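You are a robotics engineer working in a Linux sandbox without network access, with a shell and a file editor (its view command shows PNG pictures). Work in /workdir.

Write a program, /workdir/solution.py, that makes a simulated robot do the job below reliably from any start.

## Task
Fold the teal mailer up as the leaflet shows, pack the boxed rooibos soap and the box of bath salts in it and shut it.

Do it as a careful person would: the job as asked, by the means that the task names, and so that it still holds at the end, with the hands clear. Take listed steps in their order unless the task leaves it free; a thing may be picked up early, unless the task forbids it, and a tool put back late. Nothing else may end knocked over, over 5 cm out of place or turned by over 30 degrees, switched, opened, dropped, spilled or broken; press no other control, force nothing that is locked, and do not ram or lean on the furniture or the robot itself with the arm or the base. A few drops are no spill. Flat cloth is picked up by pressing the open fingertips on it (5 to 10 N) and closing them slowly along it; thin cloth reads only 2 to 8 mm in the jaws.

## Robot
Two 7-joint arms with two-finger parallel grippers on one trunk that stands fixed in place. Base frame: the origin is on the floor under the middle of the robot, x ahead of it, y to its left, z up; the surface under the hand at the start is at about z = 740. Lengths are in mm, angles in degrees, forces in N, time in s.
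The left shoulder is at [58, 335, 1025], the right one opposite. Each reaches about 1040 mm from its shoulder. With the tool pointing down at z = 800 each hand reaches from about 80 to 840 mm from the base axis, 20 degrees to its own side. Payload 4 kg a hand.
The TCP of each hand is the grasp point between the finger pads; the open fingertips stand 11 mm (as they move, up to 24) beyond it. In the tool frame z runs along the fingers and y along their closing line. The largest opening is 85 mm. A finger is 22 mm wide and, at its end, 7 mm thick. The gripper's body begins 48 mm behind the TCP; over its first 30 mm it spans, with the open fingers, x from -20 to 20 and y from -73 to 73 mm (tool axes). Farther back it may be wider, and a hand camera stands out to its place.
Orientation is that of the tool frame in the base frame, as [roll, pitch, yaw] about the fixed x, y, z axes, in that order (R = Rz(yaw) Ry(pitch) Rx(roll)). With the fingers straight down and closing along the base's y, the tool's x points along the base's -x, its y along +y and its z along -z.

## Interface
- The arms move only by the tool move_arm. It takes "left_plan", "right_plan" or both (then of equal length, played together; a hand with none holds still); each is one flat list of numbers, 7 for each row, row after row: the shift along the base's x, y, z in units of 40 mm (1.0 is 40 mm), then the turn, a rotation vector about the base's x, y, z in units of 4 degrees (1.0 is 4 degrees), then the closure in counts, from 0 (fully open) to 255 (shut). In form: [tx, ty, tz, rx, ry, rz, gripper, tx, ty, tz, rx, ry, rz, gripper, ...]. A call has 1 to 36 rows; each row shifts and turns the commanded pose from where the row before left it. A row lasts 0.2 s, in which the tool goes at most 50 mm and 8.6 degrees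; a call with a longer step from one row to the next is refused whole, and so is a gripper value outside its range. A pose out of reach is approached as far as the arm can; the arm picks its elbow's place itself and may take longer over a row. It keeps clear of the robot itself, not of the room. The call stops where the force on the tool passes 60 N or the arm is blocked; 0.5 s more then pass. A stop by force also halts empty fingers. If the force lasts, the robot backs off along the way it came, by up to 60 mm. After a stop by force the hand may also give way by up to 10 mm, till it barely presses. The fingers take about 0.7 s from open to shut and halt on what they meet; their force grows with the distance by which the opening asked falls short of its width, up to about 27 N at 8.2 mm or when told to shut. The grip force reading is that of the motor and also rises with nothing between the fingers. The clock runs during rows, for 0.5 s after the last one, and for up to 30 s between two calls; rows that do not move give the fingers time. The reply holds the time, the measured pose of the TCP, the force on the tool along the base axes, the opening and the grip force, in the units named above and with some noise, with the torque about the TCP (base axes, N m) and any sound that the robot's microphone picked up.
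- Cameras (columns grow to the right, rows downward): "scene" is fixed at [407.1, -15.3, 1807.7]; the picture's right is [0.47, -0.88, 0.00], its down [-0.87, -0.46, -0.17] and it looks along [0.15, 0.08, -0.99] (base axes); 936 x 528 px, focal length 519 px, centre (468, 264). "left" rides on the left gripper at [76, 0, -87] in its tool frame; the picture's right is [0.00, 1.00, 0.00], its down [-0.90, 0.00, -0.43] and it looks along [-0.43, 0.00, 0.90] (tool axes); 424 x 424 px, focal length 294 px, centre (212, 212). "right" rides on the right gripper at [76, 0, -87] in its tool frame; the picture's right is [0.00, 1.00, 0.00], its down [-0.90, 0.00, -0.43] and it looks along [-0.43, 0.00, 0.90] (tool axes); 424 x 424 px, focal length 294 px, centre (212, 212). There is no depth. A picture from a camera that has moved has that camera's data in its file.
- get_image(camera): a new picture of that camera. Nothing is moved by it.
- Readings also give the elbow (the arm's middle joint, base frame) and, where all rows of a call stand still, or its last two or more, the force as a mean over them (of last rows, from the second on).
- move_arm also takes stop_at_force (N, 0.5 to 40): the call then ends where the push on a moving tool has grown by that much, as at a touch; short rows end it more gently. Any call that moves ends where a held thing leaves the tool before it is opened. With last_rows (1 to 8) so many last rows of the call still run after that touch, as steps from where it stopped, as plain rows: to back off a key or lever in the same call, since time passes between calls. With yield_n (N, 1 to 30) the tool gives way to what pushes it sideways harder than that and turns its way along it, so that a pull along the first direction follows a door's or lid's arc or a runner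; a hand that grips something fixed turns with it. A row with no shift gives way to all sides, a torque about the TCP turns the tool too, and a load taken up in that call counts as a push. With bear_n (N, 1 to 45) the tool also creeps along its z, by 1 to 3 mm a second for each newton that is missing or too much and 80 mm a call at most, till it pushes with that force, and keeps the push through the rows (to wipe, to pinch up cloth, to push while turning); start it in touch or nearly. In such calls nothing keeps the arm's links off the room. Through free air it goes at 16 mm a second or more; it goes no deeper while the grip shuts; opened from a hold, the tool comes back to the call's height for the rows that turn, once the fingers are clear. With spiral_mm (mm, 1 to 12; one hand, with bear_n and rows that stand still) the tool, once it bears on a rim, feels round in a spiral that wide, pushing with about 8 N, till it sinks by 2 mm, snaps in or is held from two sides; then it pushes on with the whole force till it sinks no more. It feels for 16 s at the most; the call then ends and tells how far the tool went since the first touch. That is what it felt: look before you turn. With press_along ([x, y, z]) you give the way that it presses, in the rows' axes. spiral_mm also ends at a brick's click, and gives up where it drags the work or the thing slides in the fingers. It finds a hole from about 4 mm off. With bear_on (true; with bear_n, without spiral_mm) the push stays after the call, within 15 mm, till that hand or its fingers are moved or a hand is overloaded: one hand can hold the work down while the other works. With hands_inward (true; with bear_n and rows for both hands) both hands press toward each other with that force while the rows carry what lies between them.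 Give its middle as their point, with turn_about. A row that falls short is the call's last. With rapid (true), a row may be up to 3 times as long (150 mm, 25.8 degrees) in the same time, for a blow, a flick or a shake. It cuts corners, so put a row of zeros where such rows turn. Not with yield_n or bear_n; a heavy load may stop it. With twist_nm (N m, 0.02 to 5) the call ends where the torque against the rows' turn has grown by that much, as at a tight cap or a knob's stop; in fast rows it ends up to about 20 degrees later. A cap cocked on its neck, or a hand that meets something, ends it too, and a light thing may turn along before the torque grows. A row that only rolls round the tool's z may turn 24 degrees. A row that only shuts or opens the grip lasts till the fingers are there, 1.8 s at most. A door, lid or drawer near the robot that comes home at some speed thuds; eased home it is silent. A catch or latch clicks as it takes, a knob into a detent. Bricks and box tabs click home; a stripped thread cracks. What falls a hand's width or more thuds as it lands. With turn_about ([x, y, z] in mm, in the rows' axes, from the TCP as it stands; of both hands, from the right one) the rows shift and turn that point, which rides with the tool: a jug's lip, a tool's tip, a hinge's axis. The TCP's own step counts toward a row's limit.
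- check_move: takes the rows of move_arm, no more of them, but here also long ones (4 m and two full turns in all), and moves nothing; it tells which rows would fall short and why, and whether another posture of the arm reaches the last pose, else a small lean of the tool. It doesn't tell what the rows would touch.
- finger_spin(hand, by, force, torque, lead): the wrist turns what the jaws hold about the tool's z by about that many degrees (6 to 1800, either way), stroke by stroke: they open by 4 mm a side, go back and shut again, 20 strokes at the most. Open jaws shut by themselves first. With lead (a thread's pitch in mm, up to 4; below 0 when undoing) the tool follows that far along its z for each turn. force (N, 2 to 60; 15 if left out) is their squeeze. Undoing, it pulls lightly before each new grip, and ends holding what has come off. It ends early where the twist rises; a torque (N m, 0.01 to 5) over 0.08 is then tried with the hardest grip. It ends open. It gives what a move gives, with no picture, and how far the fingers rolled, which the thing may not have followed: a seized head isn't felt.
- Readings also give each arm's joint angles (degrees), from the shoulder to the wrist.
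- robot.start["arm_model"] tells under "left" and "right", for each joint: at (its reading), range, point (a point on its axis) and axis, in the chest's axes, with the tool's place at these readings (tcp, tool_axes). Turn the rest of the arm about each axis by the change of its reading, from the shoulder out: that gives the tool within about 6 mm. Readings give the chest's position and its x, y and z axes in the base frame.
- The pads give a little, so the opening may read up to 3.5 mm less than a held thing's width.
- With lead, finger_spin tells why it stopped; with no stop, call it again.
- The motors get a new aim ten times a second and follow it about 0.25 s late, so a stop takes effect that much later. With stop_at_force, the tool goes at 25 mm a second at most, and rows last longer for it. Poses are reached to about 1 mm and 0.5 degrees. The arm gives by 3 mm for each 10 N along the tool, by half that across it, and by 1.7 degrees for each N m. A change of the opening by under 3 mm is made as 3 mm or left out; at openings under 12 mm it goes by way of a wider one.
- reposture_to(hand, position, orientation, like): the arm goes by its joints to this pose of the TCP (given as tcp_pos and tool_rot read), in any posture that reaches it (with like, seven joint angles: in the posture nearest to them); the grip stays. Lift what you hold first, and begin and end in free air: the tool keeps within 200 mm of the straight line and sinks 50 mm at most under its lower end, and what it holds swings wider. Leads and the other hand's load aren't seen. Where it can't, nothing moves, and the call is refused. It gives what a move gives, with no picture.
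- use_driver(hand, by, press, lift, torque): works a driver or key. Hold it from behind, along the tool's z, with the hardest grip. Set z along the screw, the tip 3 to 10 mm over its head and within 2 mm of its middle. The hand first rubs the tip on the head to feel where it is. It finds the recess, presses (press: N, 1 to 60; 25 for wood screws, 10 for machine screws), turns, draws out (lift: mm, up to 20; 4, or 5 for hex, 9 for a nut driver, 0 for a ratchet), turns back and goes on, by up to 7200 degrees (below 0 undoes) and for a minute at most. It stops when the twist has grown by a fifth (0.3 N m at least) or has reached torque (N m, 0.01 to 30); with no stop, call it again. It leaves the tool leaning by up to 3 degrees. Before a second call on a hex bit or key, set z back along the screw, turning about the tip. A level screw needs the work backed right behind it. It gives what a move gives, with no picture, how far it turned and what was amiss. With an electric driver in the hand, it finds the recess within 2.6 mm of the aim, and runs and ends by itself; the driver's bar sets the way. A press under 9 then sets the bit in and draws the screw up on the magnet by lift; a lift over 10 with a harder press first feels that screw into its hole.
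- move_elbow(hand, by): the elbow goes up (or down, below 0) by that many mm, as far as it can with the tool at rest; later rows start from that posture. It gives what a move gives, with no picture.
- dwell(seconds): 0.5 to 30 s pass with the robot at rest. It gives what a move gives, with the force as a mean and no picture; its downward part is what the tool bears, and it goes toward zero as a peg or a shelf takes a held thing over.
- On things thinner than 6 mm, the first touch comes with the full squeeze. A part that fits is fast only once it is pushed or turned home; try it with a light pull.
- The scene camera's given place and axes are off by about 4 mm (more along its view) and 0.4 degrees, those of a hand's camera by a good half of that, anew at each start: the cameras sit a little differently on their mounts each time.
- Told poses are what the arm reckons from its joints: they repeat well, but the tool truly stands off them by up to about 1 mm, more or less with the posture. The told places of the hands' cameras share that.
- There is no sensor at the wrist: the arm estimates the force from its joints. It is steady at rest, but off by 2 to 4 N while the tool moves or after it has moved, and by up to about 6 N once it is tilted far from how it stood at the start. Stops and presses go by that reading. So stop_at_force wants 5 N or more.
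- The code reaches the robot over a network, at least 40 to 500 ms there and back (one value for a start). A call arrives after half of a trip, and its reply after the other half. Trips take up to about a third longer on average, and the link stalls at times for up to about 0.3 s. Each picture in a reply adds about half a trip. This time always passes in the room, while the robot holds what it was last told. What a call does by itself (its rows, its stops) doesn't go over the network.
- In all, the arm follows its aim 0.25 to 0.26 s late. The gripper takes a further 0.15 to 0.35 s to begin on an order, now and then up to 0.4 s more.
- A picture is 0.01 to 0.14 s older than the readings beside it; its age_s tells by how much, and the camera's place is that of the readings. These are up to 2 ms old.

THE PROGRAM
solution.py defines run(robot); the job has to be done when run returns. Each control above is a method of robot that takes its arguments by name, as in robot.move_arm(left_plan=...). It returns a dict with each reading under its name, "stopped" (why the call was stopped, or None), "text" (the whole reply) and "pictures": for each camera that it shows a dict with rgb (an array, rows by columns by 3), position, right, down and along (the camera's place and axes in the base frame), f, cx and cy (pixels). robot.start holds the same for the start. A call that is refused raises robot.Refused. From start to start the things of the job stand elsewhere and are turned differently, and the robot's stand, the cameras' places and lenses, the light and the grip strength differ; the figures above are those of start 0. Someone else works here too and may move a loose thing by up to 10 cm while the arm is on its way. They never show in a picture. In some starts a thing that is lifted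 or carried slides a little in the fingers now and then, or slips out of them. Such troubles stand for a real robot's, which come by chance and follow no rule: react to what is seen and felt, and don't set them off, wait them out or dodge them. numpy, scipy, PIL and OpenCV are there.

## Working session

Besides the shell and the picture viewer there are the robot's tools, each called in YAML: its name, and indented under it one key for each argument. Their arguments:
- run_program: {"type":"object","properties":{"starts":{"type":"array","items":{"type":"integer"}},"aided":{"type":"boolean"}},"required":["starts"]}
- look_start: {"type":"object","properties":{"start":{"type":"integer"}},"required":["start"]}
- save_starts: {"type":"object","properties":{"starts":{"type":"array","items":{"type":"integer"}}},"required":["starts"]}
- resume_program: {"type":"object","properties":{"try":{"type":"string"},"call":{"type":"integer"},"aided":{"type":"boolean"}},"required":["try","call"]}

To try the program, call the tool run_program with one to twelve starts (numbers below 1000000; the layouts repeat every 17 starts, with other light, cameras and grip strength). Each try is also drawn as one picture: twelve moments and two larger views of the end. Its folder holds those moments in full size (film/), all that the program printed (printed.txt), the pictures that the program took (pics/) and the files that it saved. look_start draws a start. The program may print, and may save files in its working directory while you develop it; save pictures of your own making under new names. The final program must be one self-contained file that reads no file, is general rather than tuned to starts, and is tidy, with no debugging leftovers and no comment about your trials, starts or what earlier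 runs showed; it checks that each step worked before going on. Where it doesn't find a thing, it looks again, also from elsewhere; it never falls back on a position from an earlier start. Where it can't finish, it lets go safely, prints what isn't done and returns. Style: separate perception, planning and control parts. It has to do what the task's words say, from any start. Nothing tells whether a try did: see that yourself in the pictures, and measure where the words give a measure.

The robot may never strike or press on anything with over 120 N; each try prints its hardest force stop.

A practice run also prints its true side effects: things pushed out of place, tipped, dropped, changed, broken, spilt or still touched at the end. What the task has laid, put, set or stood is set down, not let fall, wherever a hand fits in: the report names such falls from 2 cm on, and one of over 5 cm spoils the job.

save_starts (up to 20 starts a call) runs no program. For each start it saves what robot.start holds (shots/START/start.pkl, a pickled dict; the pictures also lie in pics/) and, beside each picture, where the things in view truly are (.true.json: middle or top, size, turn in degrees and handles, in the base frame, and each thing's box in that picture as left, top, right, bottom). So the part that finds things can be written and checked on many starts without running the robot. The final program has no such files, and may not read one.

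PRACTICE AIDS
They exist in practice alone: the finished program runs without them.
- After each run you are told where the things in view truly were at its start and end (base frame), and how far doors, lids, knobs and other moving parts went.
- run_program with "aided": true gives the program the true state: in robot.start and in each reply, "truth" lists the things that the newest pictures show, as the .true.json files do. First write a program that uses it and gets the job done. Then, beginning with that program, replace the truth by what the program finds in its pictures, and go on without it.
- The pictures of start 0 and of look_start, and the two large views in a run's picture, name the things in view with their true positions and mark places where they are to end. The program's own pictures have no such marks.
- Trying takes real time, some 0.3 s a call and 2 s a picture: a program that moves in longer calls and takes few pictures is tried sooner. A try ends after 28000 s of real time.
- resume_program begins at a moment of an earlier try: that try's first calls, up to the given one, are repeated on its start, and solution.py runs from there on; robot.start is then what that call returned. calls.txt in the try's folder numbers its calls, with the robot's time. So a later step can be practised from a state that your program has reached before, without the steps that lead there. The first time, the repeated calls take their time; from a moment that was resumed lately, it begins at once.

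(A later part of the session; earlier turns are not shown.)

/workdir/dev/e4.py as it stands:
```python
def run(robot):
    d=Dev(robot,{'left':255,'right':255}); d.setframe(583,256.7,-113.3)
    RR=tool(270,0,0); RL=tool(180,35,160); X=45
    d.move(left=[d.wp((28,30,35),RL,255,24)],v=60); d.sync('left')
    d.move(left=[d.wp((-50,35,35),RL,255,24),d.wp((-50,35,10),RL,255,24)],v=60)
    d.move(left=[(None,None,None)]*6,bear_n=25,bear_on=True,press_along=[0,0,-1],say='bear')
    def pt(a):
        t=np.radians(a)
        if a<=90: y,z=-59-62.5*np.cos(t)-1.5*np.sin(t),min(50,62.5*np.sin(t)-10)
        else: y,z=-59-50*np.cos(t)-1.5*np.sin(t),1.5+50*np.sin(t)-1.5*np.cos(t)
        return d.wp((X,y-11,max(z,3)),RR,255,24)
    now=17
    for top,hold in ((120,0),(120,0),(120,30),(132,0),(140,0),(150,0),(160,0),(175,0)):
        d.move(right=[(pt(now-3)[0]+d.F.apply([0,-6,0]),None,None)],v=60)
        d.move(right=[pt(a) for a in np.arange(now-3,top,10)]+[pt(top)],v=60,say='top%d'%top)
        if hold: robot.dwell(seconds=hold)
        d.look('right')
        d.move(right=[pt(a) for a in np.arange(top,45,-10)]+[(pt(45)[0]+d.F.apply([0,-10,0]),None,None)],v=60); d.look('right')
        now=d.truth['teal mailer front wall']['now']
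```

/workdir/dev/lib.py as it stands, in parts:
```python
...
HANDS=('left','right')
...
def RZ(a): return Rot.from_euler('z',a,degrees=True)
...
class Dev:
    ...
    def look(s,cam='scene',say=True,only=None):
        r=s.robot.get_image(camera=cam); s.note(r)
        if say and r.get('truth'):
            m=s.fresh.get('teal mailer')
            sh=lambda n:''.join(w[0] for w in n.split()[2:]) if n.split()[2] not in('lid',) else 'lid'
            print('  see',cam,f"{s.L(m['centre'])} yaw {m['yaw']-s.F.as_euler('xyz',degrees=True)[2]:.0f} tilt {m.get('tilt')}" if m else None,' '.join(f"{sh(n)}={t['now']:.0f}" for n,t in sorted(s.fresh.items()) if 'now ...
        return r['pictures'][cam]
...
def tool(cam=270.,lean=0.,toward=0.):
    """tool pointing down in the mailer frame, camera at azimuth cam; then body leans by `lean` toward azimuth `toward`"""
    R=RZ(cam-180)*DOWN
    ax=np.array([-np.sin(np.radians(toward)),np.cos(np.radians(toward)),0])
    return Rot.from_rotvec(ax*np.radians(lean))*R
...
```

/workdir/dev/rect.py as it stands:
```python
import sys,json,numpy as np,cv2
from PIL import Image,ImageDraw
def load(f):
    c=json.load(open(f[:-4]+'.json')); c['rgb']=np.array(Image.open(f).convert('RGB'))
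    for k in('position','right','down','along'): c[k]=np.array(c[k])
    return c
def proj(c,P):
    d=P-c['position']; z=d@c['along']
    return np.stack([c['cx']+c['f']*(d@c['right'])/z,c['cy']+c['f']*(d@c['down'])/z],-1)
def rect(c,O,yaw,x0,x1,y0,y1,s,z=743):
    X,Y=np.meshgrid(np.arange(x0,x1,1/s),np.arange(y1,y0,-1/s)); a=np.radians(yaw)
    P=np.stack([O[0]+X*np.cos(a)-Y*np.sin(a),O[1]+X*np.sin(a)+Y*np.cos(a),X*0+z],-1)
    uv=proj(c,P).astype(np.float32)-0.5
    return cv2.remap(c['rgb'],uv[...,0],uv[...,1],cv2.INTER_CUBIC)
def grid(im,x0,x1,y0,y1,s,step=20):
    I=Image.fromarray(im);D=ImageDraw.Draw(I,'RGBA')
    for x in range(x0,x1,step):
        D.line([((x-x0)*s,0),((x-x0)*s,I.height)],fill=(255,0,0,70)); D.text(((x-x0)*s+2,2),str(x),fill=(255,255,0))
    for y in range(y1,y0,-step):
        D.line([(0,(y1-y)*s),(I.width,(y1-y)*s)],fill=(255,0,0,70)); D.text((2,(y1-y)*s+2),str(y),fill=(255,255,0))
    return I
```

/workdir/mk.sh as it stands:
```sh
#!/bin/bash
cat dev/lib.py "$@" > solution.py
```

resume_program:
  try: "007_start0"
  call: 42
  aided: true

```text
start 0: the program ran to its end; ended at 163 s after 44 calls; force stops 0; side effects: gift mailer is still touched; picture: runs/009_start0/film.png
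truly, at the start (base frame, mm): teal mailer middle [577.0, 259.0, 741.0], turned -113.0 degrees; boxed rooibos soap middle [573.0, -173.0, 757.0], turned -58.0 degrees; teal mailer inside top [581.0, 257.0, 743.0], turned -113.0 degrees; box of bath salts middle [652.0, -125.0, 757.0], turned -58.0 degrees; teal mailer front wall middle [494.0, 295.0, 741.0], turned to 0.0 degrees (shut 90.0, open 0.0); toiletries board middle [612.0, -149.0, 744.0], turned -58.0 degrees; teal mailer left front ear middle [544.0, 405.0, 741.0], turned to -0.0 degrees (shut 90.0, open 0.0); teal mailer right front ear middle [447.0, 183.0, 741.0], turned to -0.0 degrees (shut 90.0, open 0.0); teal mailer left outer wall middle [629.0, 378.0, 741.0], turned to -0.0 degrees (shut 90.0, open 0.0); teal mailer right outer wall middle [525.0, 139.0, 741.0], turned to -0.0 degrees (shut 90.0, open 0.0); teal mailer back wall middle [660.0, 222.0, 741.0], turned to -0.0 degrees (shut 90.0, open 0.0); teal mailer left wall top middle [643.0, 410.0, 741.0], turned to 0.0 degrees (shut 90.0, open 0.0); teal mailer right wall top middle [512.0, 107.0, 741.0], turned to 0.0 degrees (shut 90.0, open 0.0); teal mailer left back ear middle [707.0, 334.0, 741.0], turned to 0.0 degrees (shut 90.0, open 0.0); teal mailer right back ear middle [611.0, 112.0, 741.0], turned to 0.0 degrees (shut 90.0, open 0.0); teal mailer left inner wall middle [657.0, 441.0, 741.0], turned to 0.0 degrees (shut 90.0, open 0.0)
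truly, at the end (base frame, mm): teal mailer middle [585.0, 254.0, 741.0], turned -111.0 degrees; boxed rooibos soap middle [573.0, -173.0, 757.0], turned -58.0 degrees; teal mailer inside top [589.0, 253.0, 743.0], turned -111.0 degrees; box of bath salts middle [652.0, -125.0, 757.0], turned -58.0 degrees; teal mailer back wall middle [670.0, 222.0, 741.0], turned to 0.0 degrees (shut 90.0, open 0.0); teal mailer front wall middle [528.0, 275.0, 773.0], turned to 86.9 degrees (shut 90.0, open 0.0); teal mailer left outer wall middle [631.0, 376.0, 742.0], turned to 0.0 degrees (shut 90.0, open 0.0); teal mailer right front ear middle [474.0, 171.0, 771.0], turned to -32.4 degrees (shut 90.0, open 0.0); teal mailer left wall top middle [643.0, 408.0, 742.0], turned to -0.0 degrees (shut 90.0, open 0.0); teal mailer left front ear middle [556.0, 390.0, 771.0], turned to -32.4 degrees (shut 90.0, open 0.0); teal mailer left inner wall middle [655.0, 441.0, 742.0], turned to -0.0 degrees (shut 90.0, open 0.0); teal mailer left lid wing middle [792.0, 294.0, 742.0], turned to 0.0 degrees (shut 90.0, open 0.0); teal mailer lid middle [753.0, 191.0, 742.0], turned to -0.0 degrees (shut 90.0, open 0.0); teal mailer right outer wall middle [539.0, 132.0, 742.0], turned to 0.1 degrees (shut 90.0, open 0.0); teal mailer right back ear middle [626.0, 109.0, 742.0], turned to 0.3 degrees (shut 90.0, open 0.0); teal mailer right wall top middle [527.0, 100.0, 742.0], turned to -0.0 degrees (shut 90.0, open 0.0)
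truly, parts that move: teal mailer front wall turns from 90 (shut) to 0 (open) degrees: 0 at the start, 0 to 152.2 on the way, 86.9 at the end; teal mailer left front ear turns from 90 (shut) to 0 (open) degrees: -0 at the start, -44.7 to -0 on the way, -32.4 at the end; teal mailer right front ear turns from 90 (shut) to 0 (open) degrees: -0 at the start, -44.7 to -0 on the way, -32.4 at the end; teal mailer left outer wall turns from 90 (shut) to 0 (open) degrees: -0 at the start, -0 to 0.1 on the way, 0 at the end; teal mailer right outer wall turns from 90 (shut) to 0 (open) degrees: -0 at the start, -0 to 0.6 on the way, 0.1 at the end; teal mailer back wall turns from 90 (shut) to 0 (open) degrees: -0 at the start, -0 to 0.1 on the way, 0 at the end; teal mailer left wall top turns from 90 (shut) to 0 (open) degrees: 0 at the start, 0 to 0 on the way, -0 at the end; teal mailer right wall top turns from 90 (shut) to 0 (open) degrees: 0 at the start, 0 to 0 on the way, -0 at the end
bear t=71.8 l tcp [-63.6  40.1  27.8] err [0. 0. 0.] rerr 0.0 F [  3.5 -10.1  25.4] op 0.0 17.1
top120 t=76.5 r tcp [ 44.5 -47.7  72.5] err [-0.5 -1.4  2.9] rerr 0.4 F [-0.4 -3.3  2.5] op 0.0 16.9
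  see right [2.1 2.  1. ] yaw 2 tilt 0 fw=113
  see right [2.1 2.  1. ] yaw 2 tilt 0 fw=57
top120 t=82.9 r tcp [ 44.8 -47.8  71.2] err [-0.2 -1.5  1.6] rerr 0.2 F [-0.3 -3.5  2.7] op 0.0 16.8
  see right [2.1 2.  1. ] yaw 2 tilt 0 fw=113
  see right [2.1 2.  1. ] yaw 2 tilt 0 fw=60
top120 t=89.5 r tcp [ 44.7 -47.6  71. ] err [-0.3 -1.3  1.4] rerr 0.3 F [-0.7 -2.4  2.9] op 0.0 17.8
  see right [1.7 2.9 1. ] yaw 2 tilt 0 fw=114
  see right [1.7 2.9 1. ] yaw 2 tilt 0 fw=67
top132 t=126.7 r tcp [ 45.5 -39.1  64.9] err [ 0.5 -1.4  1.2] rerr 0.3 F [-1.8 -2.3  3. ] op 0.0 16.6
  see right [1.7 2.9 1. ] yaw 2 tilt 0 fw=125
  see right [1.7 2.9 1. ] yaw 2 tilt 0 fw=70
top140 t=134.4 r tcp [ 45.9 -33.2  60.7] err [ 0.9 -0.5  1.9] rerr 0.5 F [-1.2 -1.7  2.8] op 0.0 20.1
  see right [1.7 2.9 1. ] yaw 2 tilt 0 fw=134
  see right [1.7 2.9 1. ] yaw 2 tilt 0 fw=74
top150 t=142.1 r tcp [ 45.4 -30.5  57.3] err [ 0.4 -3.1  5.5] rerr 0.6 F [ 0.3 -4.9  6.8] op 0.0 16.9
  see right [1.7 2.9 1. ] yaw 2 tilt 0 fw=139 lfe=-8 rfe=-8
  see right [1.7 2.9 1. ] yaw 2 tilt 0 fw=78
top160 t=150.1 r tcp [ 44.8 -27.7  54.2] err [-0.2 -4.2 10.2] rerr 0.9 F [ 3.9 -6.  14.3] op 0.0 17.1
  see right [1.7 2.9 1. ] yaw 2 tilt 0 fw=144 lfe=-20 rfe=-20
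  see right [1.7 2.9 1. ] yaw 2 tilt 0 fw=82 lfe=-7 rfe=-7
top175 t=158.6 r tcp [ 45.7 -25.   48.8] err [ 0.7 -4.6 17.4] rerr 0.8 F [ 7.4 -6.8 20.7] op 0.0 16.7
  see right [1.7 2.9 1. ] yaw 2 tilt 0 fw=152 lfe=-45 rfe=-45
  see right [1.7 2.9 1. ] yaw 2 tilt 0 fw=87 lfe=-32 rfe=-32
```

```bash
cd /workdir; python3 - <<'E'
s=open('dev/e4.py').read()
s=s.replace("((120,0),(120,0),(120,30),(132,0),(140,0),(150,0),(160,0),(175,0))","((143,0),(143,3),(143,6),(143,12),(143,30),(143,60),(143,120),(143,240))")
s=s.replace("if hold: robot.dwell(seconds=hold)","for k in range(0,hold,30): robot.dwell(seconds=min(30,hold))")
s=s.replace(",say='top%d'%top","")
s+='''    for k in range(3):
        for j in range(k+1): robot.dwell(seconds=30)
        d.look('right')
'''
open('dev/e4.py','w').write(s)
E
./mk.sh dev/e4.py
```

```text
(no output)
```

resume_program:
  try: "007_start0"
  call: 42
  aided: true

```text
start 0: the program ran to its end; ended at 799 s after 70 calls; force stops 0; side effects: gift mailer is still touched; picture: runs/010_start0/film.png
truly, at the start (base frame, mm): teal mailer middle [577.0, 259.0, 741.0], turned -113.0 degrees; boxed rooibos soap middle [573.0, -173.0, 757.0], turned -58.0 degrees; teal mailer inside top [581.0, 257.0, 743.0], turned -113.0 degrees; box of bath salts middle [652.0, -125.0, 757.0], turned -58.0 degrees; teal mailer front wall middle [494.0, 295.0, 741.0], turned to 0.0 degrees (shut 90.0, open 0.0); toiletries board middle [612.0, -149.0, 744.0], turned -58.0 degrees; teal mailer left front ear middle [544.0, 405.0, 741.0], turned to -0.0 degrees (shut 90.0, open 0.0); teal mailer right front ear middle [447.0, 183.0, 741.0], turned to -0.0 degrees (shut 90.0, open 0.0); teal mailer left outer wall middle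 [629.0, 378.0, 741.0], turned to -0.0 degrees (shut 90.0, open 0.0); teal mailer right outer wall middle [525.0, 139.0, 741.0], turned to -0.0 degrees (shut 90.0, open 0.0); teal mailer back wall middle [660.0, 222.0, 741.0], turned to -0.0 degrees (shut 90.0, open 0.0); teal mailer left wall top middle [643.0, 410.0, 741.0], turned to 0.0 degrees (shut 90.0, open 0.0); teal mailer right wall top middle [512.0, 107.0, 741.0], turned to 0.0 degrees (shut 90.0, open 0.0); teal mailer left back ear middle [707.0, 334.0, 741.0], turned to 0.0 degrees (shut 90.0, open 0.0); teal mailer right back ear middle [611.0, 112.0, 741.0], turned to 0.0 degrees (shut 90.0, open 0.0); teal mailer left inner wall middle [657.0, 441.0, 741.0], turned to 0.0 degrees (shut 90.0, open 0.0)
truly, at the end (base frame, mm): teal mailer middle [586.0, 253.0, 741.0], turned -110.0 degrees; boxed rooibos soap middle [573.0, -173.0, 757.0], turned -58.0 degrees; teal mailer inside top [589.0, 252.0, 743.0], turned -110.0 degrees; box of bath salts middle [652.0, -125.0, 757.0], turned -58.0 degrees; teal mailer back wall middle [671.0, 222.0, 741.0], turned to 0.0 degrees (shut 90.0, open 0.0); teal mailer front wall middle [525.0, 275.0, 772.0], turned to 80.2 degrees (shut 90.0, open 0.0); teal mailer left outer wall middle [630.0, 375.0, 742.0], turned to 0.1 degrees (shut 90.0, open 0.0); teal mailer right front ear middle [483.0, 162.0, 771.0], turned to -0.7 degrees (shut 90.0, open 0.0); teal mailer left wall top middle [642.0, 408.0, 742.0], turned to -0.1 degrees (shut 90.0, open 0.0); teal mailer left front ear middle [567.0, 389.0, 771.0], turned to -0.7 degrees (shut 90.0, open 0.0); teal mailer left inner wall middle [654.0, 440.0, 742.0], turned to -0.1 degrees (shut 90.0, open 0.0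); teal mailer left lid wing middle [793.0, 295.0, 741.0], turned to 0.0 degrees (shut 90.0, open 0.0); teal mailer lid middle [754.0, 192.0, 742.0], turned to -0.0 degrees (shut 90.0, open 0.0); teal mailer right outer wall middle [541.0, 131.0, 742.0], turned to 0.0 degrees (shut 90.0, open 0.0); teal mailer right back ear middle [628.0, 109.0, 742.0], turned to 0.1 degrees (shut 90.0, open 0.0); teal mailer right wall top middle [529.0, 99.0, 742.0], turned to -0.0 degrees (shut 90.0, open 0.0)
truly, parts that move: teal mailer front wall turns from 90 (shut) to 0 (open) degrees: 0 at the start, 0 to 135.4 on the way, 80.2 at the end; teal mailer left front ear turns from 90 (shut) to 0 (open) degrees: -0 at the start, -2.1 to -0 on the way, -0.7 at the end; teal mailer right front ear turns from 90 (shut) to 0 (open) degrees: -0 at the start, -2.1 to -0 on the way, -0.7 at the end; teal mailer left outer wall turns from 90 (shut) to 0 (open) degrees: -0 at the start, -0 to 0.1 on the way, 0.1 at the end; teal mailer right outer wall turns from 90 (shut) to 0 (open) degrees: -0 at the start, -0 to 0.3 on the way, 0 at the end; teal mailer back wall turns from 90 (shut) to 0 (open) degrees: -0 at the start, -0 to 0.1 on the way, 0 at the end; teal mailer left wall top turns from 90 (shut) to 0 (open) degrees: 0 at the start, -0.1 to 0 on the way, -0.1 at the end; teal mailer right wall top turns from 90 (shut) to 0 (open) degrees: 0 at the start, 0 to 0 on the way, -0 at the end
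bear t=71.8 l tcp [-63.6  40.1  27.8] err [0. 0. 0.] rerr 0.0 F [  3.5 -10.1  25.4] op 0.0 17.1
  see right [2.1 2.  1. ] yaw 2 tilt 0 fw=135
  see right [2.1 2.  1. ] yaw 2 tilt 0 fw=70
  see right [2.1 2.  1. ] yaw 2 tilt 0 fw=135 lfe=-2 rfe=-2
  see right [2.1 2.  1. ] yaw 2 tilt 0 fw=78
  see right [1.7 2.9 1. ] yaw 2 tilt 0 fw=135 lfe=-2 rfe=-2
  see right [1.7 2.9 1. ] yaw 2 tilt 0 fw=80
  see right [1.7 2.9 1. ] yaw 2 tilt 0 fw=135
  see right [1.7 2.9 1. ] yaw 2 tilt 0 fw=80
  see right [1.7 2.9 1. ] yaw 2 tilt 0 fw=135
  see right [1.7 2.9 1. ] yaw 2 tilt 0 fw=80
  see right [1.7 2.9 1. ] yaw 3 tilt 0 fw=134
  see right [1.7 2.9 1. ] yaw 3 tilt 0 fw=80
  see right [1.7 2.9 1. ] yaw 3 tilt 0 fw=134
  see right [1.7 2.9 1. ] yaw 3 tilt 0 fw=80
  see right [2.2 4.2 1. ] yaw 3 tilt 0 fw=134
  see right [2.2 4.2 1. ] yaw 3 tilt 0 fw=80
  see right [2.2 4.2 1. ] yaw 3 tilt 0 fw=80
  see right [2.2 4.2 1. ] yaw 3 tilt 0 fw=80
  see right [2.2 4.2 1. ] yaw 3 tilt 0 fw=80
```

```bash
cd /workdir; python3 - <<'E'
import sys; sys.path.insert(0,'dev')
from rect import *
s=0.3
W=Image.new('RGB',(int(1400*s)*4,int(1000*s)*5))
for i in range(17):
    c=load(f'shots/{i}/pics/000_scene.png')
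    im=rect(c,(0,0),-90,-800,600,200,1200,s,740)
    I=Image.fromarray(im);D=ImageDraw.Draw(I,'RGBA')
    for x in range(-800,600,200):
        D.line([((x+800)*s,0),((x+800)*s,I.height)],fill=(255,0,0,90)); D.text(((x+800)*s+2,2),str(-x),fill=(255,255,0))
    for y in range(1200,200,-200):
        D.line([(0,(1200-y)*s),(I.width,(1200-y)*s)],fill=(255,0,0,90)); D.text((2,(1200-y)*s+2),str(y),fill=(255,255,0))
    D.text((380,280),'S%d'%i,fill=(255,255,255))
    W.paste(I,((i%4)*420,(i//4)*300))
W.save('tmp/a.png')
E
```

```text
(no output)
```

View /workdir/tmp/a.png

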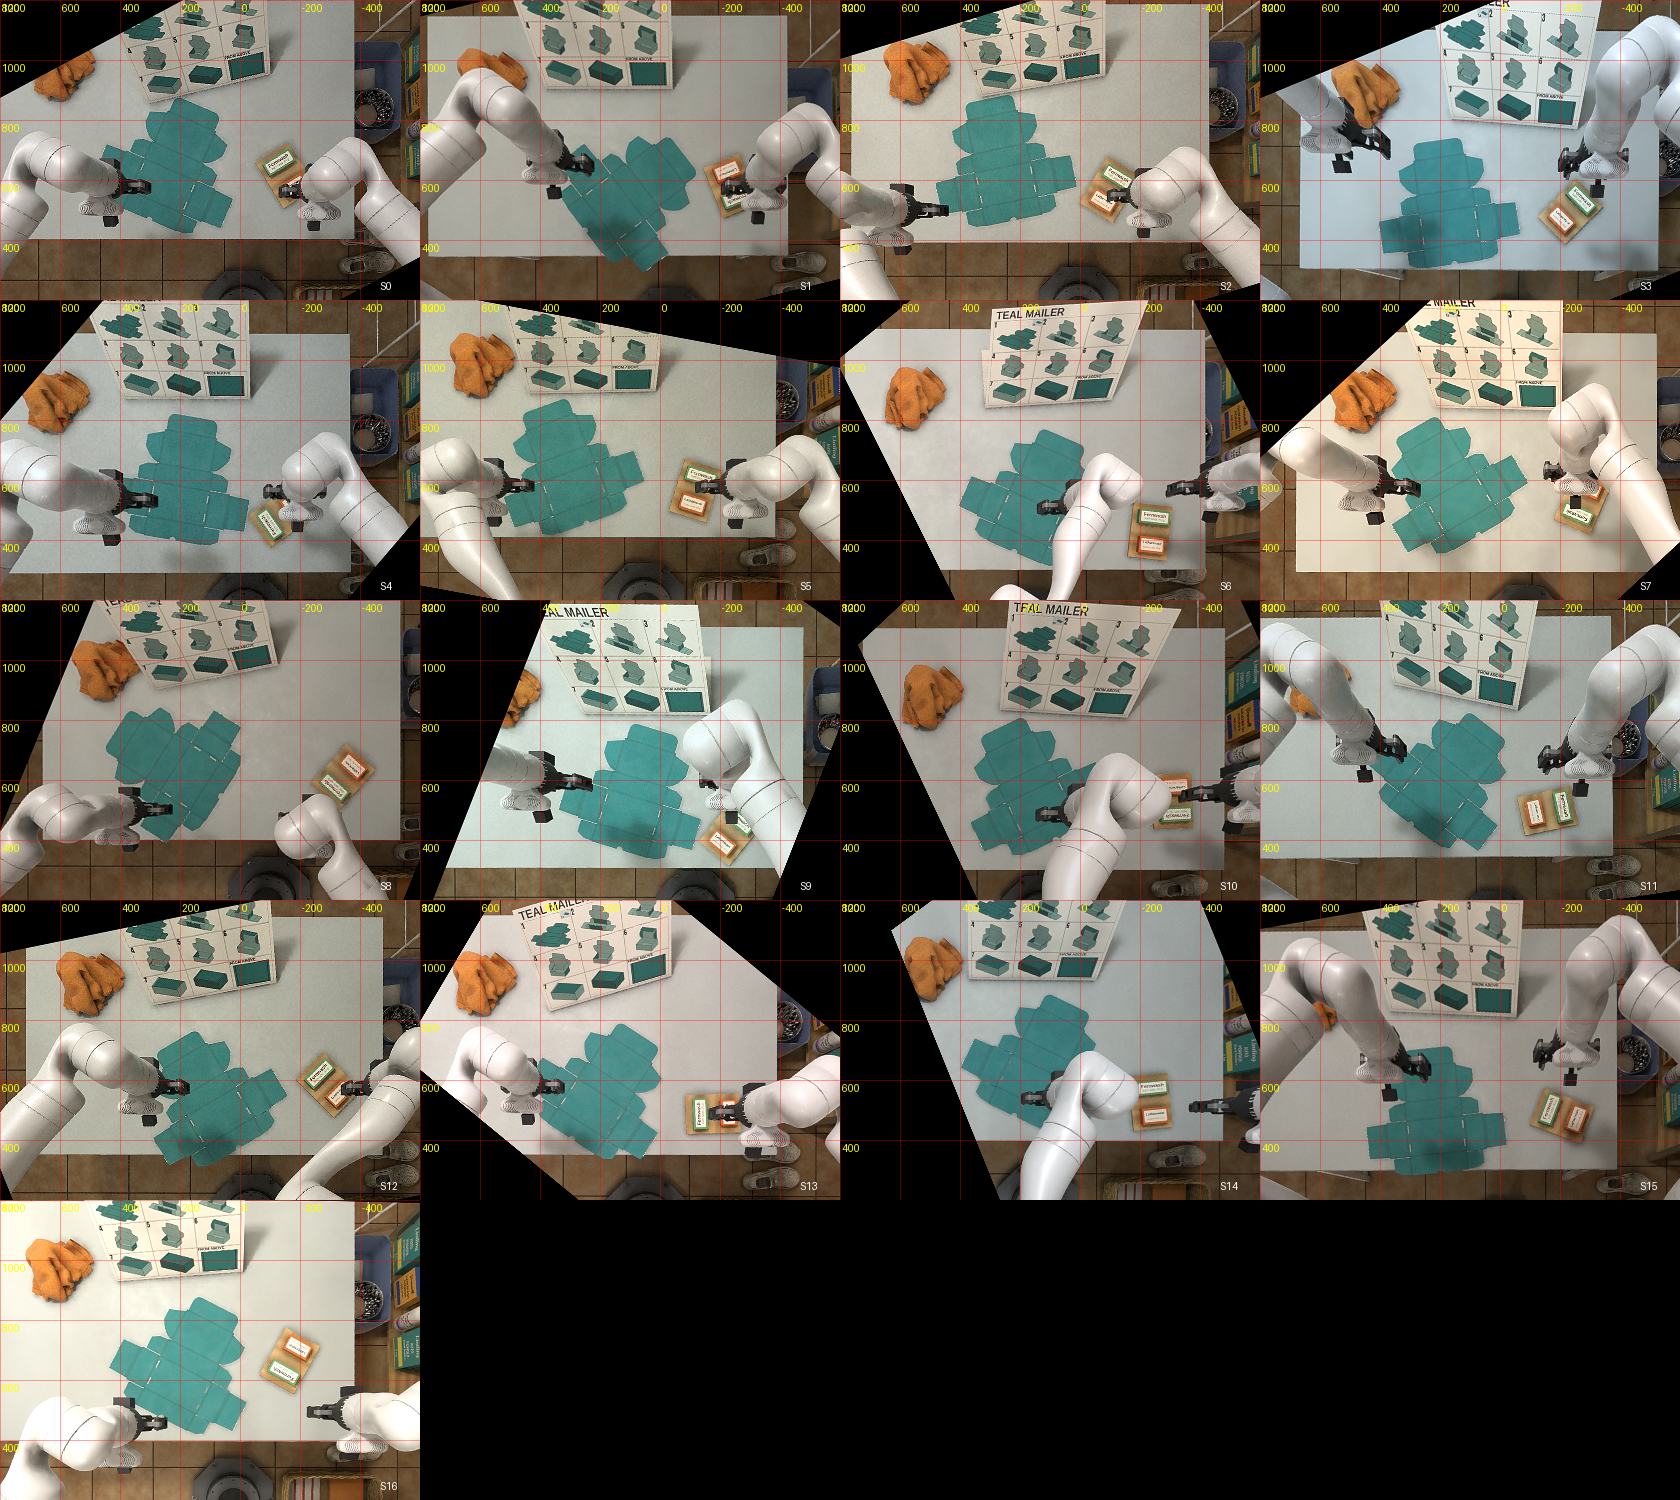

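```bash
cd /workdir; cat > dev/kin.py <<'E'
class Kin:
    def __init__(s,start,hand):
        m=start['arm_model'][hand]
        s.at=np.array(m['at']); s.lim=np.array(m['range']); s.pt=np.array(m['point']); s.ax=np.array(m['axis']); s.ax/=np.linalg.norm(s.ax,axis=1)[:,None]
        s.tcp=np.array(m['tcp']); s.R0=Rot.from_matrix(np.array(m['tool_axes']).T).as_matrix(); s.c=np.array(start['chest position'])
    def fk(s,q):
        R=np.eye(3); t=np.zeros(3); P=[];A=[]
        for i in range(7):
            a=s.ax[i]; P.append(R@s.pt[i]+t); A.append(R@a)
            th=np.radians(q[i]-s.at[i]); K=np.array([[0,-a[2],a[1]],[a[2],0,-a[0]],[-a[1],a[0],0]])
            Q=np.eye(3)+np.sin(th)*K+(1-np.cos(th))*K@K
            t=t+R@(s.pt[i]-Q@s.pt[i]); R=R@Q
        return R@s.tcp+t+s.c,R@s.R0,np.array(P)+s.c,np.array(A)
    def ik(s,p,R,q0,it=60,null=0.0):
        q=np.array(q0,float); R=R.as_matrix(); mid=s.lim.mean(1); half=(s.lim[:,1]-s.lim[:,0])/2
        for k in range(it):
            x,Q,P,A=s.fk(q); e=np.r_[(p-x)/300,Rot.from_matrix(R@Q.T).as_rotvec()]
            J=np.vstack([np.cross(A,x-P).T/300,A.T])
            Ji=J.T@np.linalg.inv(J@J.T+1e-4*np.eye(6)); dq=Ji@e
            if null and k<it-8:
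                u=(q-mid)/half; dq+=(np.eye(7)-Ji@J)@(-null*np.sign(u)*np.abs(u)**7)
            m=np.abs(dq).max()
            if m>0.3: dq*=0.3/m
            q=np.clip(q+np.degrees(dq),s.lim[:,0],s.lim[:,1])
            if m<1e-4: break
        x,Q,P,A=s.fk(q)
        return q,np.linalg.norm(p-x)+300*Rot.from_matrix(R@Q.T).magnitude(),P[3]
E
cat dev/lib.py dev/kin.py > tmp/l.py; cat >> tmp/l.py <<'E'
st=pickle.load(open('shots/0/start.pkl','rb'))
np.set_printoptions(precision=0)
K={h:Kin(st,h) for h in HANDS}
print(K['left'].fk([-8.7, 66.6, -11.1, 36.1, -6.7, 102.6, -64.9])[0])
F=RZ(-90)
for h,sg,seed in(('left',-1,[0,35,-10,90,0,60,120]),('right',1,[20,35,-10,90,0,60,120])):
  for C in ((420,80),(420,280),(520,80),(520,280)):
    for nm,x,y,z,lean,tw in(('end',235,0,0,0,0),('roll',130,0,80,45,0),('in',90,0,20,0,0),('hold',50,0,0,30,0)):
        R=F*tool(270,lean,0 if sg>0 else 180); p=np.array([*C,740])+F.apply([sg*x,y,z])-R.apply([0,0,24])
        q,e,el=K[h].ik(p,R,seed,null=0.3)
        print(h,C,nm,q,round(e),el)
E
python3 tmp/l.py
```

```text
[625. 305. 860.]
left (420, 80) end [-30.  47. -47. 122.  59.  39. 121.] 0 [ 320.  488. 1316.]
left (420, 80) roll [-62.  89. -93. 118.  59.  55. 132.] 0 [ 246.  707. 1040.]
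left (420, 80) in [ -2.  42. -38. 115.  43.  38. 116.] 0 [ 339.  349. 1339.]
left (420, 80) hold [-33.  63. -59. 122.  63.  23. 116.] 0 [ 368.  540. 1220.]
left (420, 280) end [-69.  68. -74. 113.  75.  68. 142.] 0 [ 190.  696. 1187.]
left (420, 280) roll [ -78.   99. -105.   98.   55.   89.  156.] 0 [134. 740. 965.]
left (420, 280) in [-46.  51. -60. 121.  63.  49. 126.] 0 [ 280.  567. 1295.]
left (420, 280) hold [-68.  88. -86. 115.  67.  64. 139.] 0 [ 205.  725. 1047.]
left (520, 80) end [-31.  59. -57. 102.  60.  55. 128.] 0 [ 361.  523. 1247.]
left (520, 80) roll [-53.  92. -96.  99.  59.  64. 139.] 0 [ 306.  672. 1014.]
left (520, 80) in [ -8.  53. -47.  96.  47.  52. 122.] 0 [ 389.  386. 1281.]
left (520, 80) hold [-34.  76. -72. 102.  62.  44. 126.] 0 [ 393.  566. 1130.]
left (520, 280) end [-58.  74. -76.  94.  75.  75. 148.] 0 [ 262.  679. 1147.]
left (520, 280) roll [ -65.   98. -107.   81.   58.   91.  160.] 0 [225. 714. 970.]
left (520, 280) in [-41.  62. -66. 101.  64.  63. 133.] 0 [ 330.  580. 1229.]
left (520, 280) hold [-58.  91. -89.  96.  67.  71. 146.] 0 [ 274.  693. 1025.]
right (420, 80) end [  3.  44. -33. 114.  42.  34. 115.] 0 [ 348. -320. 1331.]
right (420, 80) roll [-36.  69. -73. 121.  60.  22. 116.] 0 [ 369. -570. 1180.]
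right (420, 80) in [ 24.  46. -29.  98.  30.  44. 113.] 0 [ 339. -214. 1318.]
right (420, 80) hold [ -1.  55. -43. 113.  47.  10. 111.] 0 [ 403. -340. 1268.]
right (420, 280) end [ 31.  51. -25.  90.  28.  45. 112.] 0 [ 342. -167. 1292.]
right (420, 280) roll [  1.  58. -53. 108.  43.   5. 111.] 0 [ 413. -330. 1254.]
right (420, 280) in [ 46.  60. -22.  60.  22.  63. 112.] 0 [ 318.  -72. 1234.]
right (420, 280) hold [ 27.  60. -37.  87.  31.  19. 111.] 0 [ 388. -171. 1236.]
right (520, 80) end [ -4.  54. -42.  96.  46.  49. 122.] 0 [ 397. -362. 1275.]
right (520, 80) roll [-34.  82. -84. 102.  58.  42. 126.] 0 [ 397. -573. 1093.]
right (520, 80) in [ 16.  55. -35.  80.  35.  56. 120.] 0 [ 393. -240. 1266.]
right (520, 80) hold [ -9.  68. -58.  94.  51.  31. 119.] 0 [ 443. -398. 1185.]
right (520, 280) end [ 24.  60. -32.  72.  33.  57. 120.] 0 [ 393. -190. 1240.]
right (520, 280) roll [ -5.  72. -68.  89.  49.  26. 118.] 0 [ 455. -374. 1162.]
right (520, 280) in [ 42.  70. -23.  37.  23.  76. 124.] 0 [ 356.  -68. 1168.]
right (520, 280) hold [ 20.  70. -48.  69.  36.  35. 120.] 0 [ 434. -204. 1171.]
```

```bash
cd /workdir; python3 -c "
from PIL import Image
I=Image.open('runs/002_start0/pics/003_left.png').rotate(180)
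I.crop((20,110,330,250)).resize((1550,700),Image.BICUBIC).save('tmp/a.png')"
```

```text
(no output)
```

View /workdir/tmp/a.png

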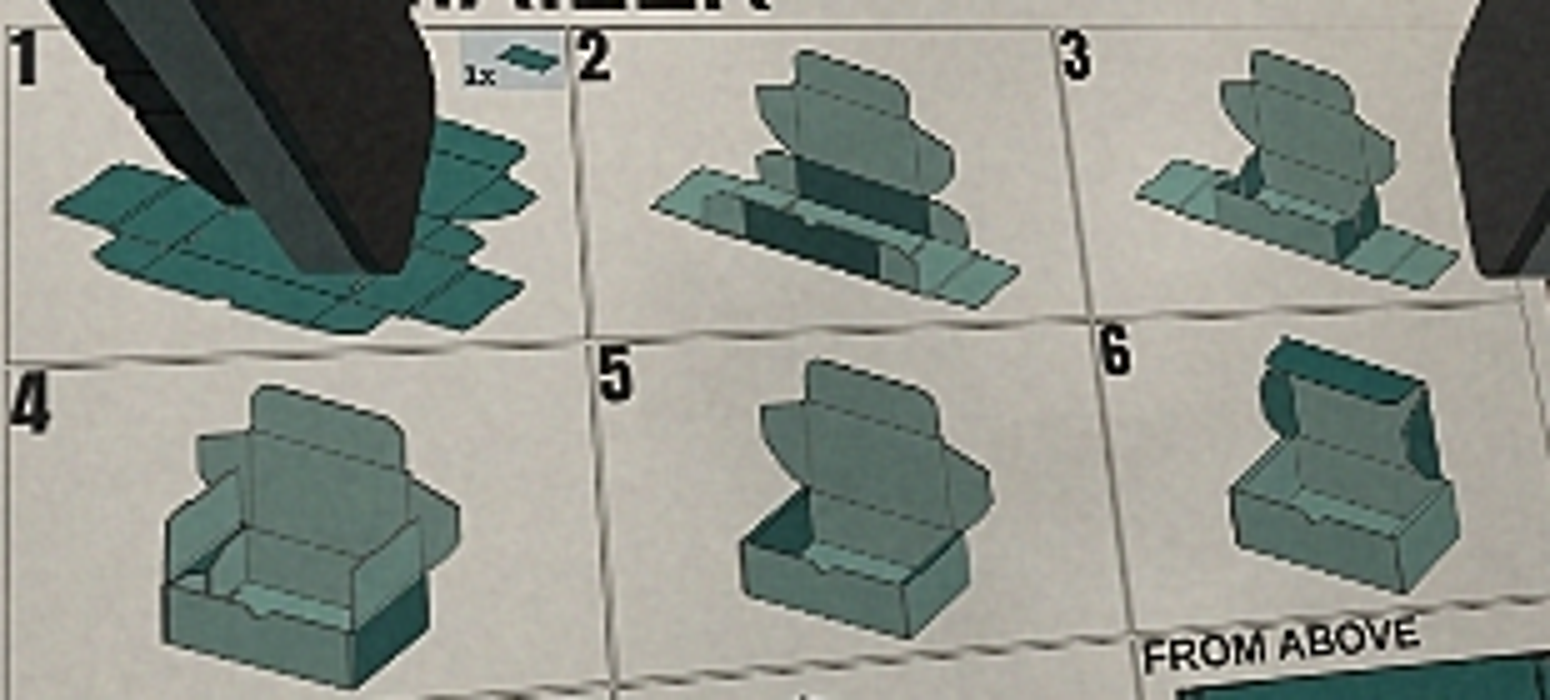

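```bash
cd /workdir; cat > dev/ctl.py <<'E'
import numpy as np
from scipy.spatial.transform import Rotation as Rot
np.set_printoptions(precision=1,suppress=True,linewidth=200)
HANDS=('left','right'); SIDE={'left':-1,'right':1}; OTHER={'left':'right','right':'left'}
TABLE=740.
def RX(a): return Rot.from_euler('x',a,degrees=True)
def RY(a): return Rot.from_euler('y',a,degrees=True)
def RZ(a): return Rot.from_euler('z',a,degrees=True)
def sin(a): return np.sin(np.radians(a))
def cos(a): return np.cos(np.radians(a))
def tool(side=0.,fore=0.,yaw=0.):
    """mailer frame: camera to the front; yaw about z, then body leans `side` toward +x, then `fore` toward -y"""
    return RX(fore)*RY(side)*RZ(yaw+90)*Rot.from_euler('xyz',[180,0,180],degrees=True)
def tip_reach(w): return np.sqrt(57.5**2-(w/2-5.7)**2)-33.
def counts(w): return int(round(np.clip((85-w)/85*255,0,255)))
class Frame:
    def __init__(s,x,y,yaw): s.o=np.array([x,y,TABLE]); s.yaw=yaw; s.R=RZ(yaw)
    def W(s,p): return s.o+s.R.apply(np.array(p,float))
    def L(s,p): return s.R.inv().apply(np.array(p,float)-s.o)
    def at(s,p,R,w=0.,off=(0,0,0)):
        Rw=s.R*R
        return (s.W(p)-Rw.apply(np.array([0,0,tip_reach(w)])+off),Rw,w)
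BASE=Frame(0,0,-90)
class Arms:
    def __init__(s,robot):
        s.robot=robot; s.r=robot.start; s.cmd={}; s.F=BASE; s.truth={}; s.note(s.r)
        if 'left_tcp_pos' not in s.r: s.r=robot.dwell(seconds=0.5)
        for h in HANDS:
            w=s.r[h+'_opening']; s.cmd[h]=(*s.meas(h),0. if w<1 else min(w,85.))
    def meas(s,h): return np.array(s.r[h+'_tcp_pos']),Rot.from_euler('xyz',s.r[h+'_tool_rot'],degrees=True)
    def sync(s,h): s.cmd[h]=(*s.meas(h),s.cmd[h][2])
    def force(s,h): return s.F.R.inv().apply(s.r[h+'_contact_force'])
    def shift(s,h,d,w=None): p,R,w0=s.cmd[h]; return (p+s.F.R.apply(np.array(d,float)),R,w0 if w is None else w)
    def rows(s,h,path):
        """path: waypoints, a number sets the speed (mm/s) from there on, ('wait',t) pauses"""
        p0,R0,w0=s.cmd[h]; v=200.; out=[]
        for x in path:
            if np.isscalar(x): v=x; continue
            if isinstance(x[0],str): out+=[(p0,R0,w0)]*int(round(x[1]/.2)); continue
            p,R,w=x; rv=(R*R0.inv()).as_rotvec()
            k=max(1,int(np.ceil(max(np.linalg.norm(p-p0)/(v*.2),np.degrees(np.linalg.norm(rv))/8.)-1e-3)))
            out+=[(p0+(p-p0)*j/k,Rot.from_rotvec(rv*j/k)*R0,w) for j in range(1,k+1)]
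            p0,R0,w0=x
        return out
    def move(s,say=None,opt={},**paths):
        rows={h:s.rows(h,x) for h,x in paths.items()}; n=max(map(len,rows.values()))
        for h in rows: rows[h]+=[rows[h][-1]]*(n-len(rows[h]))
        for a in range(0,n,36):
            plans={}
            for h in rows:
                flat=[]
                for p,R,w in rows[h][a:a+36]:
                    p0,R0,_=s.cmd[h]; flat+=[*((p-p0)/40),*(np.degrees((R*R0.inv()).as_rotvec())/4),counts(w)]; s.cmd[h]=(p,R,w)
                plans[h+'_plan']=[float(x) for x in flat]
            s.r=s.robot.move_arm(**plans,**opt)
            extra=[l[:230] for l in s.r['text'].split('\n') if not l.startswith(('left_','right_','chest','time_s','left joints','right joints'))]
            if extra: print('  TXT',extra)
            for h in rows:
                if s.r['stopped'] or any(l.startswith(h+' hand') for l in extra): s.sync(h)
            if s.r['stopped']: break
        if say: s.say(say,rows)
        return s.r
    def say(s,tag,hands=HANDS,q=False):
        for h in hands:
            p,R=s.meas(h); w=s.r[h+'_opening']
            print(f"{tag} t={s.r['time_s']} {h[0]} tip",s.F.L(p+R.apply([0,0,tip_reach(w)])),'err',s.F.R.inv().apply(p-s.cmd[h][0]),'%.1f'%np.degrees((R*s.cmd[h][1].inv()).magnitude()),'F',s.force(h),'op',w,np.round(s.r[h+'_joint angles']).astype(int) if q else '')
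    def note(s,r):
        if r.get('truth'): s.fresh={x['name']:x for x in r['truth']}; s.truth.update(s.fresh)
    def ang(s,n): return s.truth['teal mailer '+n]['now']
    def look(s,cam='scene',upd=True):
        r=s.robot.get_image(camera=cam); s.note(r); old=s.F
        F=s.fit()
        if upd and F: s.F=F
        sh=lambda n:''.join(w[0] for w in n.split()[2:]) if n.split()[2]!='lid' else 'lid'
        print('  see',cam,f"{old.L(F.o)[:2]} {F.yaw-old.yaw:.1f}" if F else None,' '.join(f"{sh(n)}={t['now']:.0f}" for n,t in sorted(s.fresh.items()) if 'now' in t and abs(t['now'])>1.5))
        return r['pictures'][cam]
    def fit(s):
        M={'front wall':(0,-59),'back wall':(0,59),'left outer wall':(-98.2,0),'right outer wall':(98.2,0)}
        a=[];b=[];T=s.fresh
        for n,p in M.items():
            if 'teal mailer '+n in T: a.append(p); b.append(T['teal mailer '+n]['pivot'][:2])
        if 'teal mailer' in T: a.append((0,0)); b.append(T['teal mailer']['centre'][:2])
        for n,t in T.items():
            if 'now' in t and t['centre'][2]<742.5:
                k=n[12:]; sg=-1 if 'left' in k else 1; k=k.replace('left ','').replace('right ','')
                c={'front ear':(121.2,-89.2),'back ear':(121.2,89.2),'outer wall':(130,0),'wall top':(164.8,0),'inner wall':(199.1,0),'lid wing':(110.3,180.1),'lid':(0,179.5),'tuck flap':(0,264.9),'front wall':(0,-90.4),'back wall':(0,90.6)}[k]
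                a.append((sg*c[0],c[1])); b.append(t['centre'][:2])
        if len(a)<3: return None
        a=np.array(a)@[1,1j]; b=np.array(b)@[1,1j]; r=np.sum((b-b.mean())*np.conj(a-a.mean())); r/=abs(r); o=b.mean()-r*a.mean()
        return Frame(o.real,o.imag,np.degrees(np.angle(r)))
def WAIT(t): return ('wait',t)
E
cat > mk.sh <<'E'
#!/bin/bash
cat dev/ctl.py "$@" > solution.py; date
E
cat > dev/e5.py <<'E'
def run(robot):
    A=Arms(robot); A.F=F=A.fit()
    G=Frame(500,230,-90)
    R=tool(0,0)
    A.move(left=[F.at((0,0,200),tool(0,0,20),85),F.at((0,0,30),R,85),60,F.at((0,0,8),R,85)],say='over'); A.say('q',q=True)
    A.move(left=[20,F.at((0,0,-1),R,85)],say='press')
    M=Frame(520,245,F.yaw+8)
    A.move(left=[80,M.at((0,0,-1),R,85),G.at((0,0,-1),R,85)],say='drag')
    A.move(left=[G.at((0,0,60),R,85)]); A.F=G; A.look(); A.say('q',q=True)
    for w in (70,55,40,25,15,8,0):
        A.move(left=[A.shift('left',(0,0,0),w)]); print(w,counts(w),A.r['left_opening'],A.r['time_s'])
    F=A.F
    RL=tool(0,12); RH=tool(30,10)
    A.move(left=[F.at((-110,255,100),RL),F.at((-100,255,20),RL)],right=[BASE.at((100,520,230),tool(10,0)),F.at((40,30,130),RH),F.at((40,30,25),RH)],say='pre'); A.say('q',q=True)
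    A.move(right=[30,F.at((40,30,-6),RH)],left=[30,F.at((-100,255,0),RL,off=(-11,0,0))],say='hold')
    A.look()
E
./mk.sh dev/e5.py
```

```text
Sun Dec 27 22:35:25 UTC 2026
```

run_program:
  starts: [0]
  aided: true

```text
start 0: the program ran to its end; ended at 21 s after 15 calls; force stops 0; side effects: gift mailer is still touched; picture: runs/011_start0/film.png
truly, at the start (base frame, mm): teal mailer middle [577.0, 259.0, 741.0], turned -113.0 degrees; boxed rooibos soap middle [573.0, -173.0, 757.0], turned -58.0 degrees; teal mailer inside top [581.0, 257.0, 743.0], turned -113.0 degrees; box of bath salts middle [652.0, -125.0, 757.0], turned -58.0 degrees; teal mailer front wall middle [494.0, 295.0, 741.0], turned to 0.0 degrees (shut 90.0, open 0.0); toiletries board middle [612.0, -149.0, 744.0], turned -58.0 degrees; teal mailer left front ear middle [544.0, 405.0, 741.0], turned to -0.0 degrees (shut 90.0, open 0.0); teal mailer right front ear middle [447.0, 183.0, 741.0], turned to -0.0 degrees (shut 90.0, open 0.0); teal mailer left outer wall middle [629.0, 378.0, 741.0], turned to -0.0 degrees (shut 90.0, open 0.0); teal mailer right outer wall middle [525.0, 139.0, 741.0], turned to -0.0 degrees (shut 90.0, open 0.0); teal mailer back wall middle [660.0, 222.0, 741.0], turned to -0.0 degrees (shut 90.0, open 0.0); teal mailer left wall top middle [643.0, 410.0, 741.0], turned to 0.0 degrees (shut 90.0, open 0.0); teal mailer right wall top middle [512.0, 107.0, 741.0], turned to 0.0 degrees (shut 90.0, open 0.0); teal mailer left back ear middle [707.0, 334.0, 741.0], turned to 0.0 degrees (shut 90.0, open 0.0); teal mailer right back ear middle [611.0, 112.0, 741.0], turned to 0.0 degrees (shut 90.0, open 0.0); teal mailer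 left inner wall middle [657.0, 441.0, 741.0], turned to 0.0 degrees (shut 90.0, open 0.0)
truly, at the end (base frame, mm): teal mailer middle [530.0, 250.0, 741.0], turned -106.0 degrees; boxed rooibos soap middle [573.0, -173.0, 757.0], turned -58.0 degrees; teal mailer inside top [533.0, 248.0, 743.0], turned -106.0 degrees; box of bath salts middle [652.0, -125.0, 757.0], turned -58.0 degrees; teal mailer left lid wing middle [734.0, 304.0, 742.0], turned to 0.1 degrees (shut 90.0, open 0.0); teal mailer right outer wall middle [493.0, 125.0, 742.0], turned to 0.0 degrees (shut 90.0, open 0.0); teal mailer back wall middle [617.0, 224.0, 741.0], turned to 0.0 degrees (shut 90.0, open 0.0); teal mailer right back ear middle [581.0, 108.0, 742.0], turned to 0.3 degrees (shut 90.0, open 0.0); teal mailer tuck flap middle [783.0, 174.0, 742.0], turned to 0.0 degrees (shut 90.0, open 0.0); teal mailer lid middle [702.0, 199.0, 742.0], turned to -0.0 degrees (shut 90.0, open 0.0); teal mailer right wall top middle [483.0, 92.0, 742.0], turned to -0.0 degrees (shut 90.0, open 0.0); teal mailer front wall middle [443.0, 275.0, 742.0], turned to 0.2 degrees (shut 90.0, open 0.0); teal mailer right front ear middle [410.0, 159.0, 742.0], turned to 0.0 degrees (shut 90.0, open 0.0); teal mailer right inner wall middle [473.0, 59.0, 742.0], turned to -0.0 degrees (shut 90.0, open 0.0); teal mailer left back ear middle [650.0, 340.0, 742.0], turned to 0.0 degrees (shut 90.0, open 0.0); teal mailer right lid wing middle [671.0, 93.0, 742.0], turned to 0.1 degrees (shut 90.0, open 0.0)
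truly, parts that move: teal mailer front wall turns from 90 (shut) to 0 (open) degrees: 0 at the start, 0 to 0.2 on the way, 0.2 at the end; teal mailer left front ear turns from 90 (shut) to 0 (open) degrees: -0 at the start, -0 to -0 on the way, 0 at the end; teal mailer right front ear turns from 90 (shut) to 0 (open) degrees: -0 at the start, -0 to -0 on the way, 0 at the end; teal mailer left outer wall turns from 90 (shut) to 0 (open) degrees: -0 at the start, -0 to -0 on the way, 0 at the end; teal mailer right outer wall turns from 90 (shut) to 0 (open) degrees: -0 at the start, -0 to -0 on the way, 0 at the end; teal mailer back wall turns from 90 (shut) to 0 (open) degrees: -0 at the start, -0 to -0 on the way, 0 at the end; teal mailer left wall top turns from 90 (shut) to 0 (open) degrees: 0 at the start, 0 to 0 on the way, -0 at the end; teal mailer right wall top turns from 90 (shut) to 0 (open) degrees: 0 at the start, 0 to 0 on the way, -0 at the end
over t=2.4 l tip [0.3 0.1 8.2] err [0.3 0.2 0.1] 0.3 F [ 1.1 -1.4  0.7] op 85.1 
q t=2.4 l tip [0.3 0.1 8.2] err [0.3 0.2 0.1] 0.3 F [ 1.1 -1.4  0.7] op 85.1 [-17  58 -45  89  48  54 159]
q t=2.4 r tip [417.5 114.4 232.1] err [-0.1 -0.2  0.1] 0.0 F [-0.5  1.3  0.3] op 85.1 [ -7  33 -44  83  24  74 141]
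press t=3.7 l tip [0.  0.1 2.5] err [0.1 0.2 3.4] 0.2 F [ 0.4 -1.7  7.2] op 85.1 
drag t=5.6 l tip [ 56.  -58.2   2.7] err [-0.8  1.2  3.4] 0.4 F [-2.   2.   7.4] op 85.6 
  see scene [-18.   28.6] -16.4 
q t=6.6 l tip [ 25.2 -22.4  59.9] err [-0.1 -0.  -0.2] 0.3 F [-0.2 -1.   1.1] op 85.1 [-15  45 -43 102  40  49 132]
q t=6.6 r tip [404.5 105.5 232.1] err [-0.3 -0.2  0.1] 0.0 F [ 0.4 -0.4  0.2] op 85.1 [ -7  33 -44  83  24  74 141]
70 45 70.4 8.1
55 90 55.2 9.3
40 135 40.5 10.6
25 180 25.3 12.0
15 210 15.2 13.1
8 231 8.4 14.3
0 255 0.0 15.6
pre t=19.4 l tip [-99.4 254.7  20.3] err [ 0.7 -0.3  0.3] 0.1 F [ 0.8 -1.1  0.1] op 0.0 
pre t=19.4 r tip [40.5 30.4 25.2] err [0.6 0.4 0.1] 0.2 F [-0.3 -1.9  1.9] op 0.0 
q t=19.4 l tip [-99.4 254.7  20.3] err [ 0.7 -0.3  0.3] 0.1 F [ 0.8 -1.1  0.1] op 0.0 [-12  75 -57  45  58  68 171]
q t=19.4 r tip [40.5 30.4 25.2] err [0.6 0.4 0.1] 0.2 F [-0.3 -1.9  1.9] op 0.0 [ 33  55 -20  84  35  14  94]
hold t=21.2 r tip [38.4 31.   5. ] err [-1.4  0.9 10.8] 0.7 F [ 4.9 -2.1 13.7] op 0.0 
hold t=21.2 l tip [-99.8 245.7   1.8] err [0.3 1.4 4.1] 0.4 F [2.  1.1 3.7] op 0.0 
  see scene [-1.9  0.7] -0.1
```

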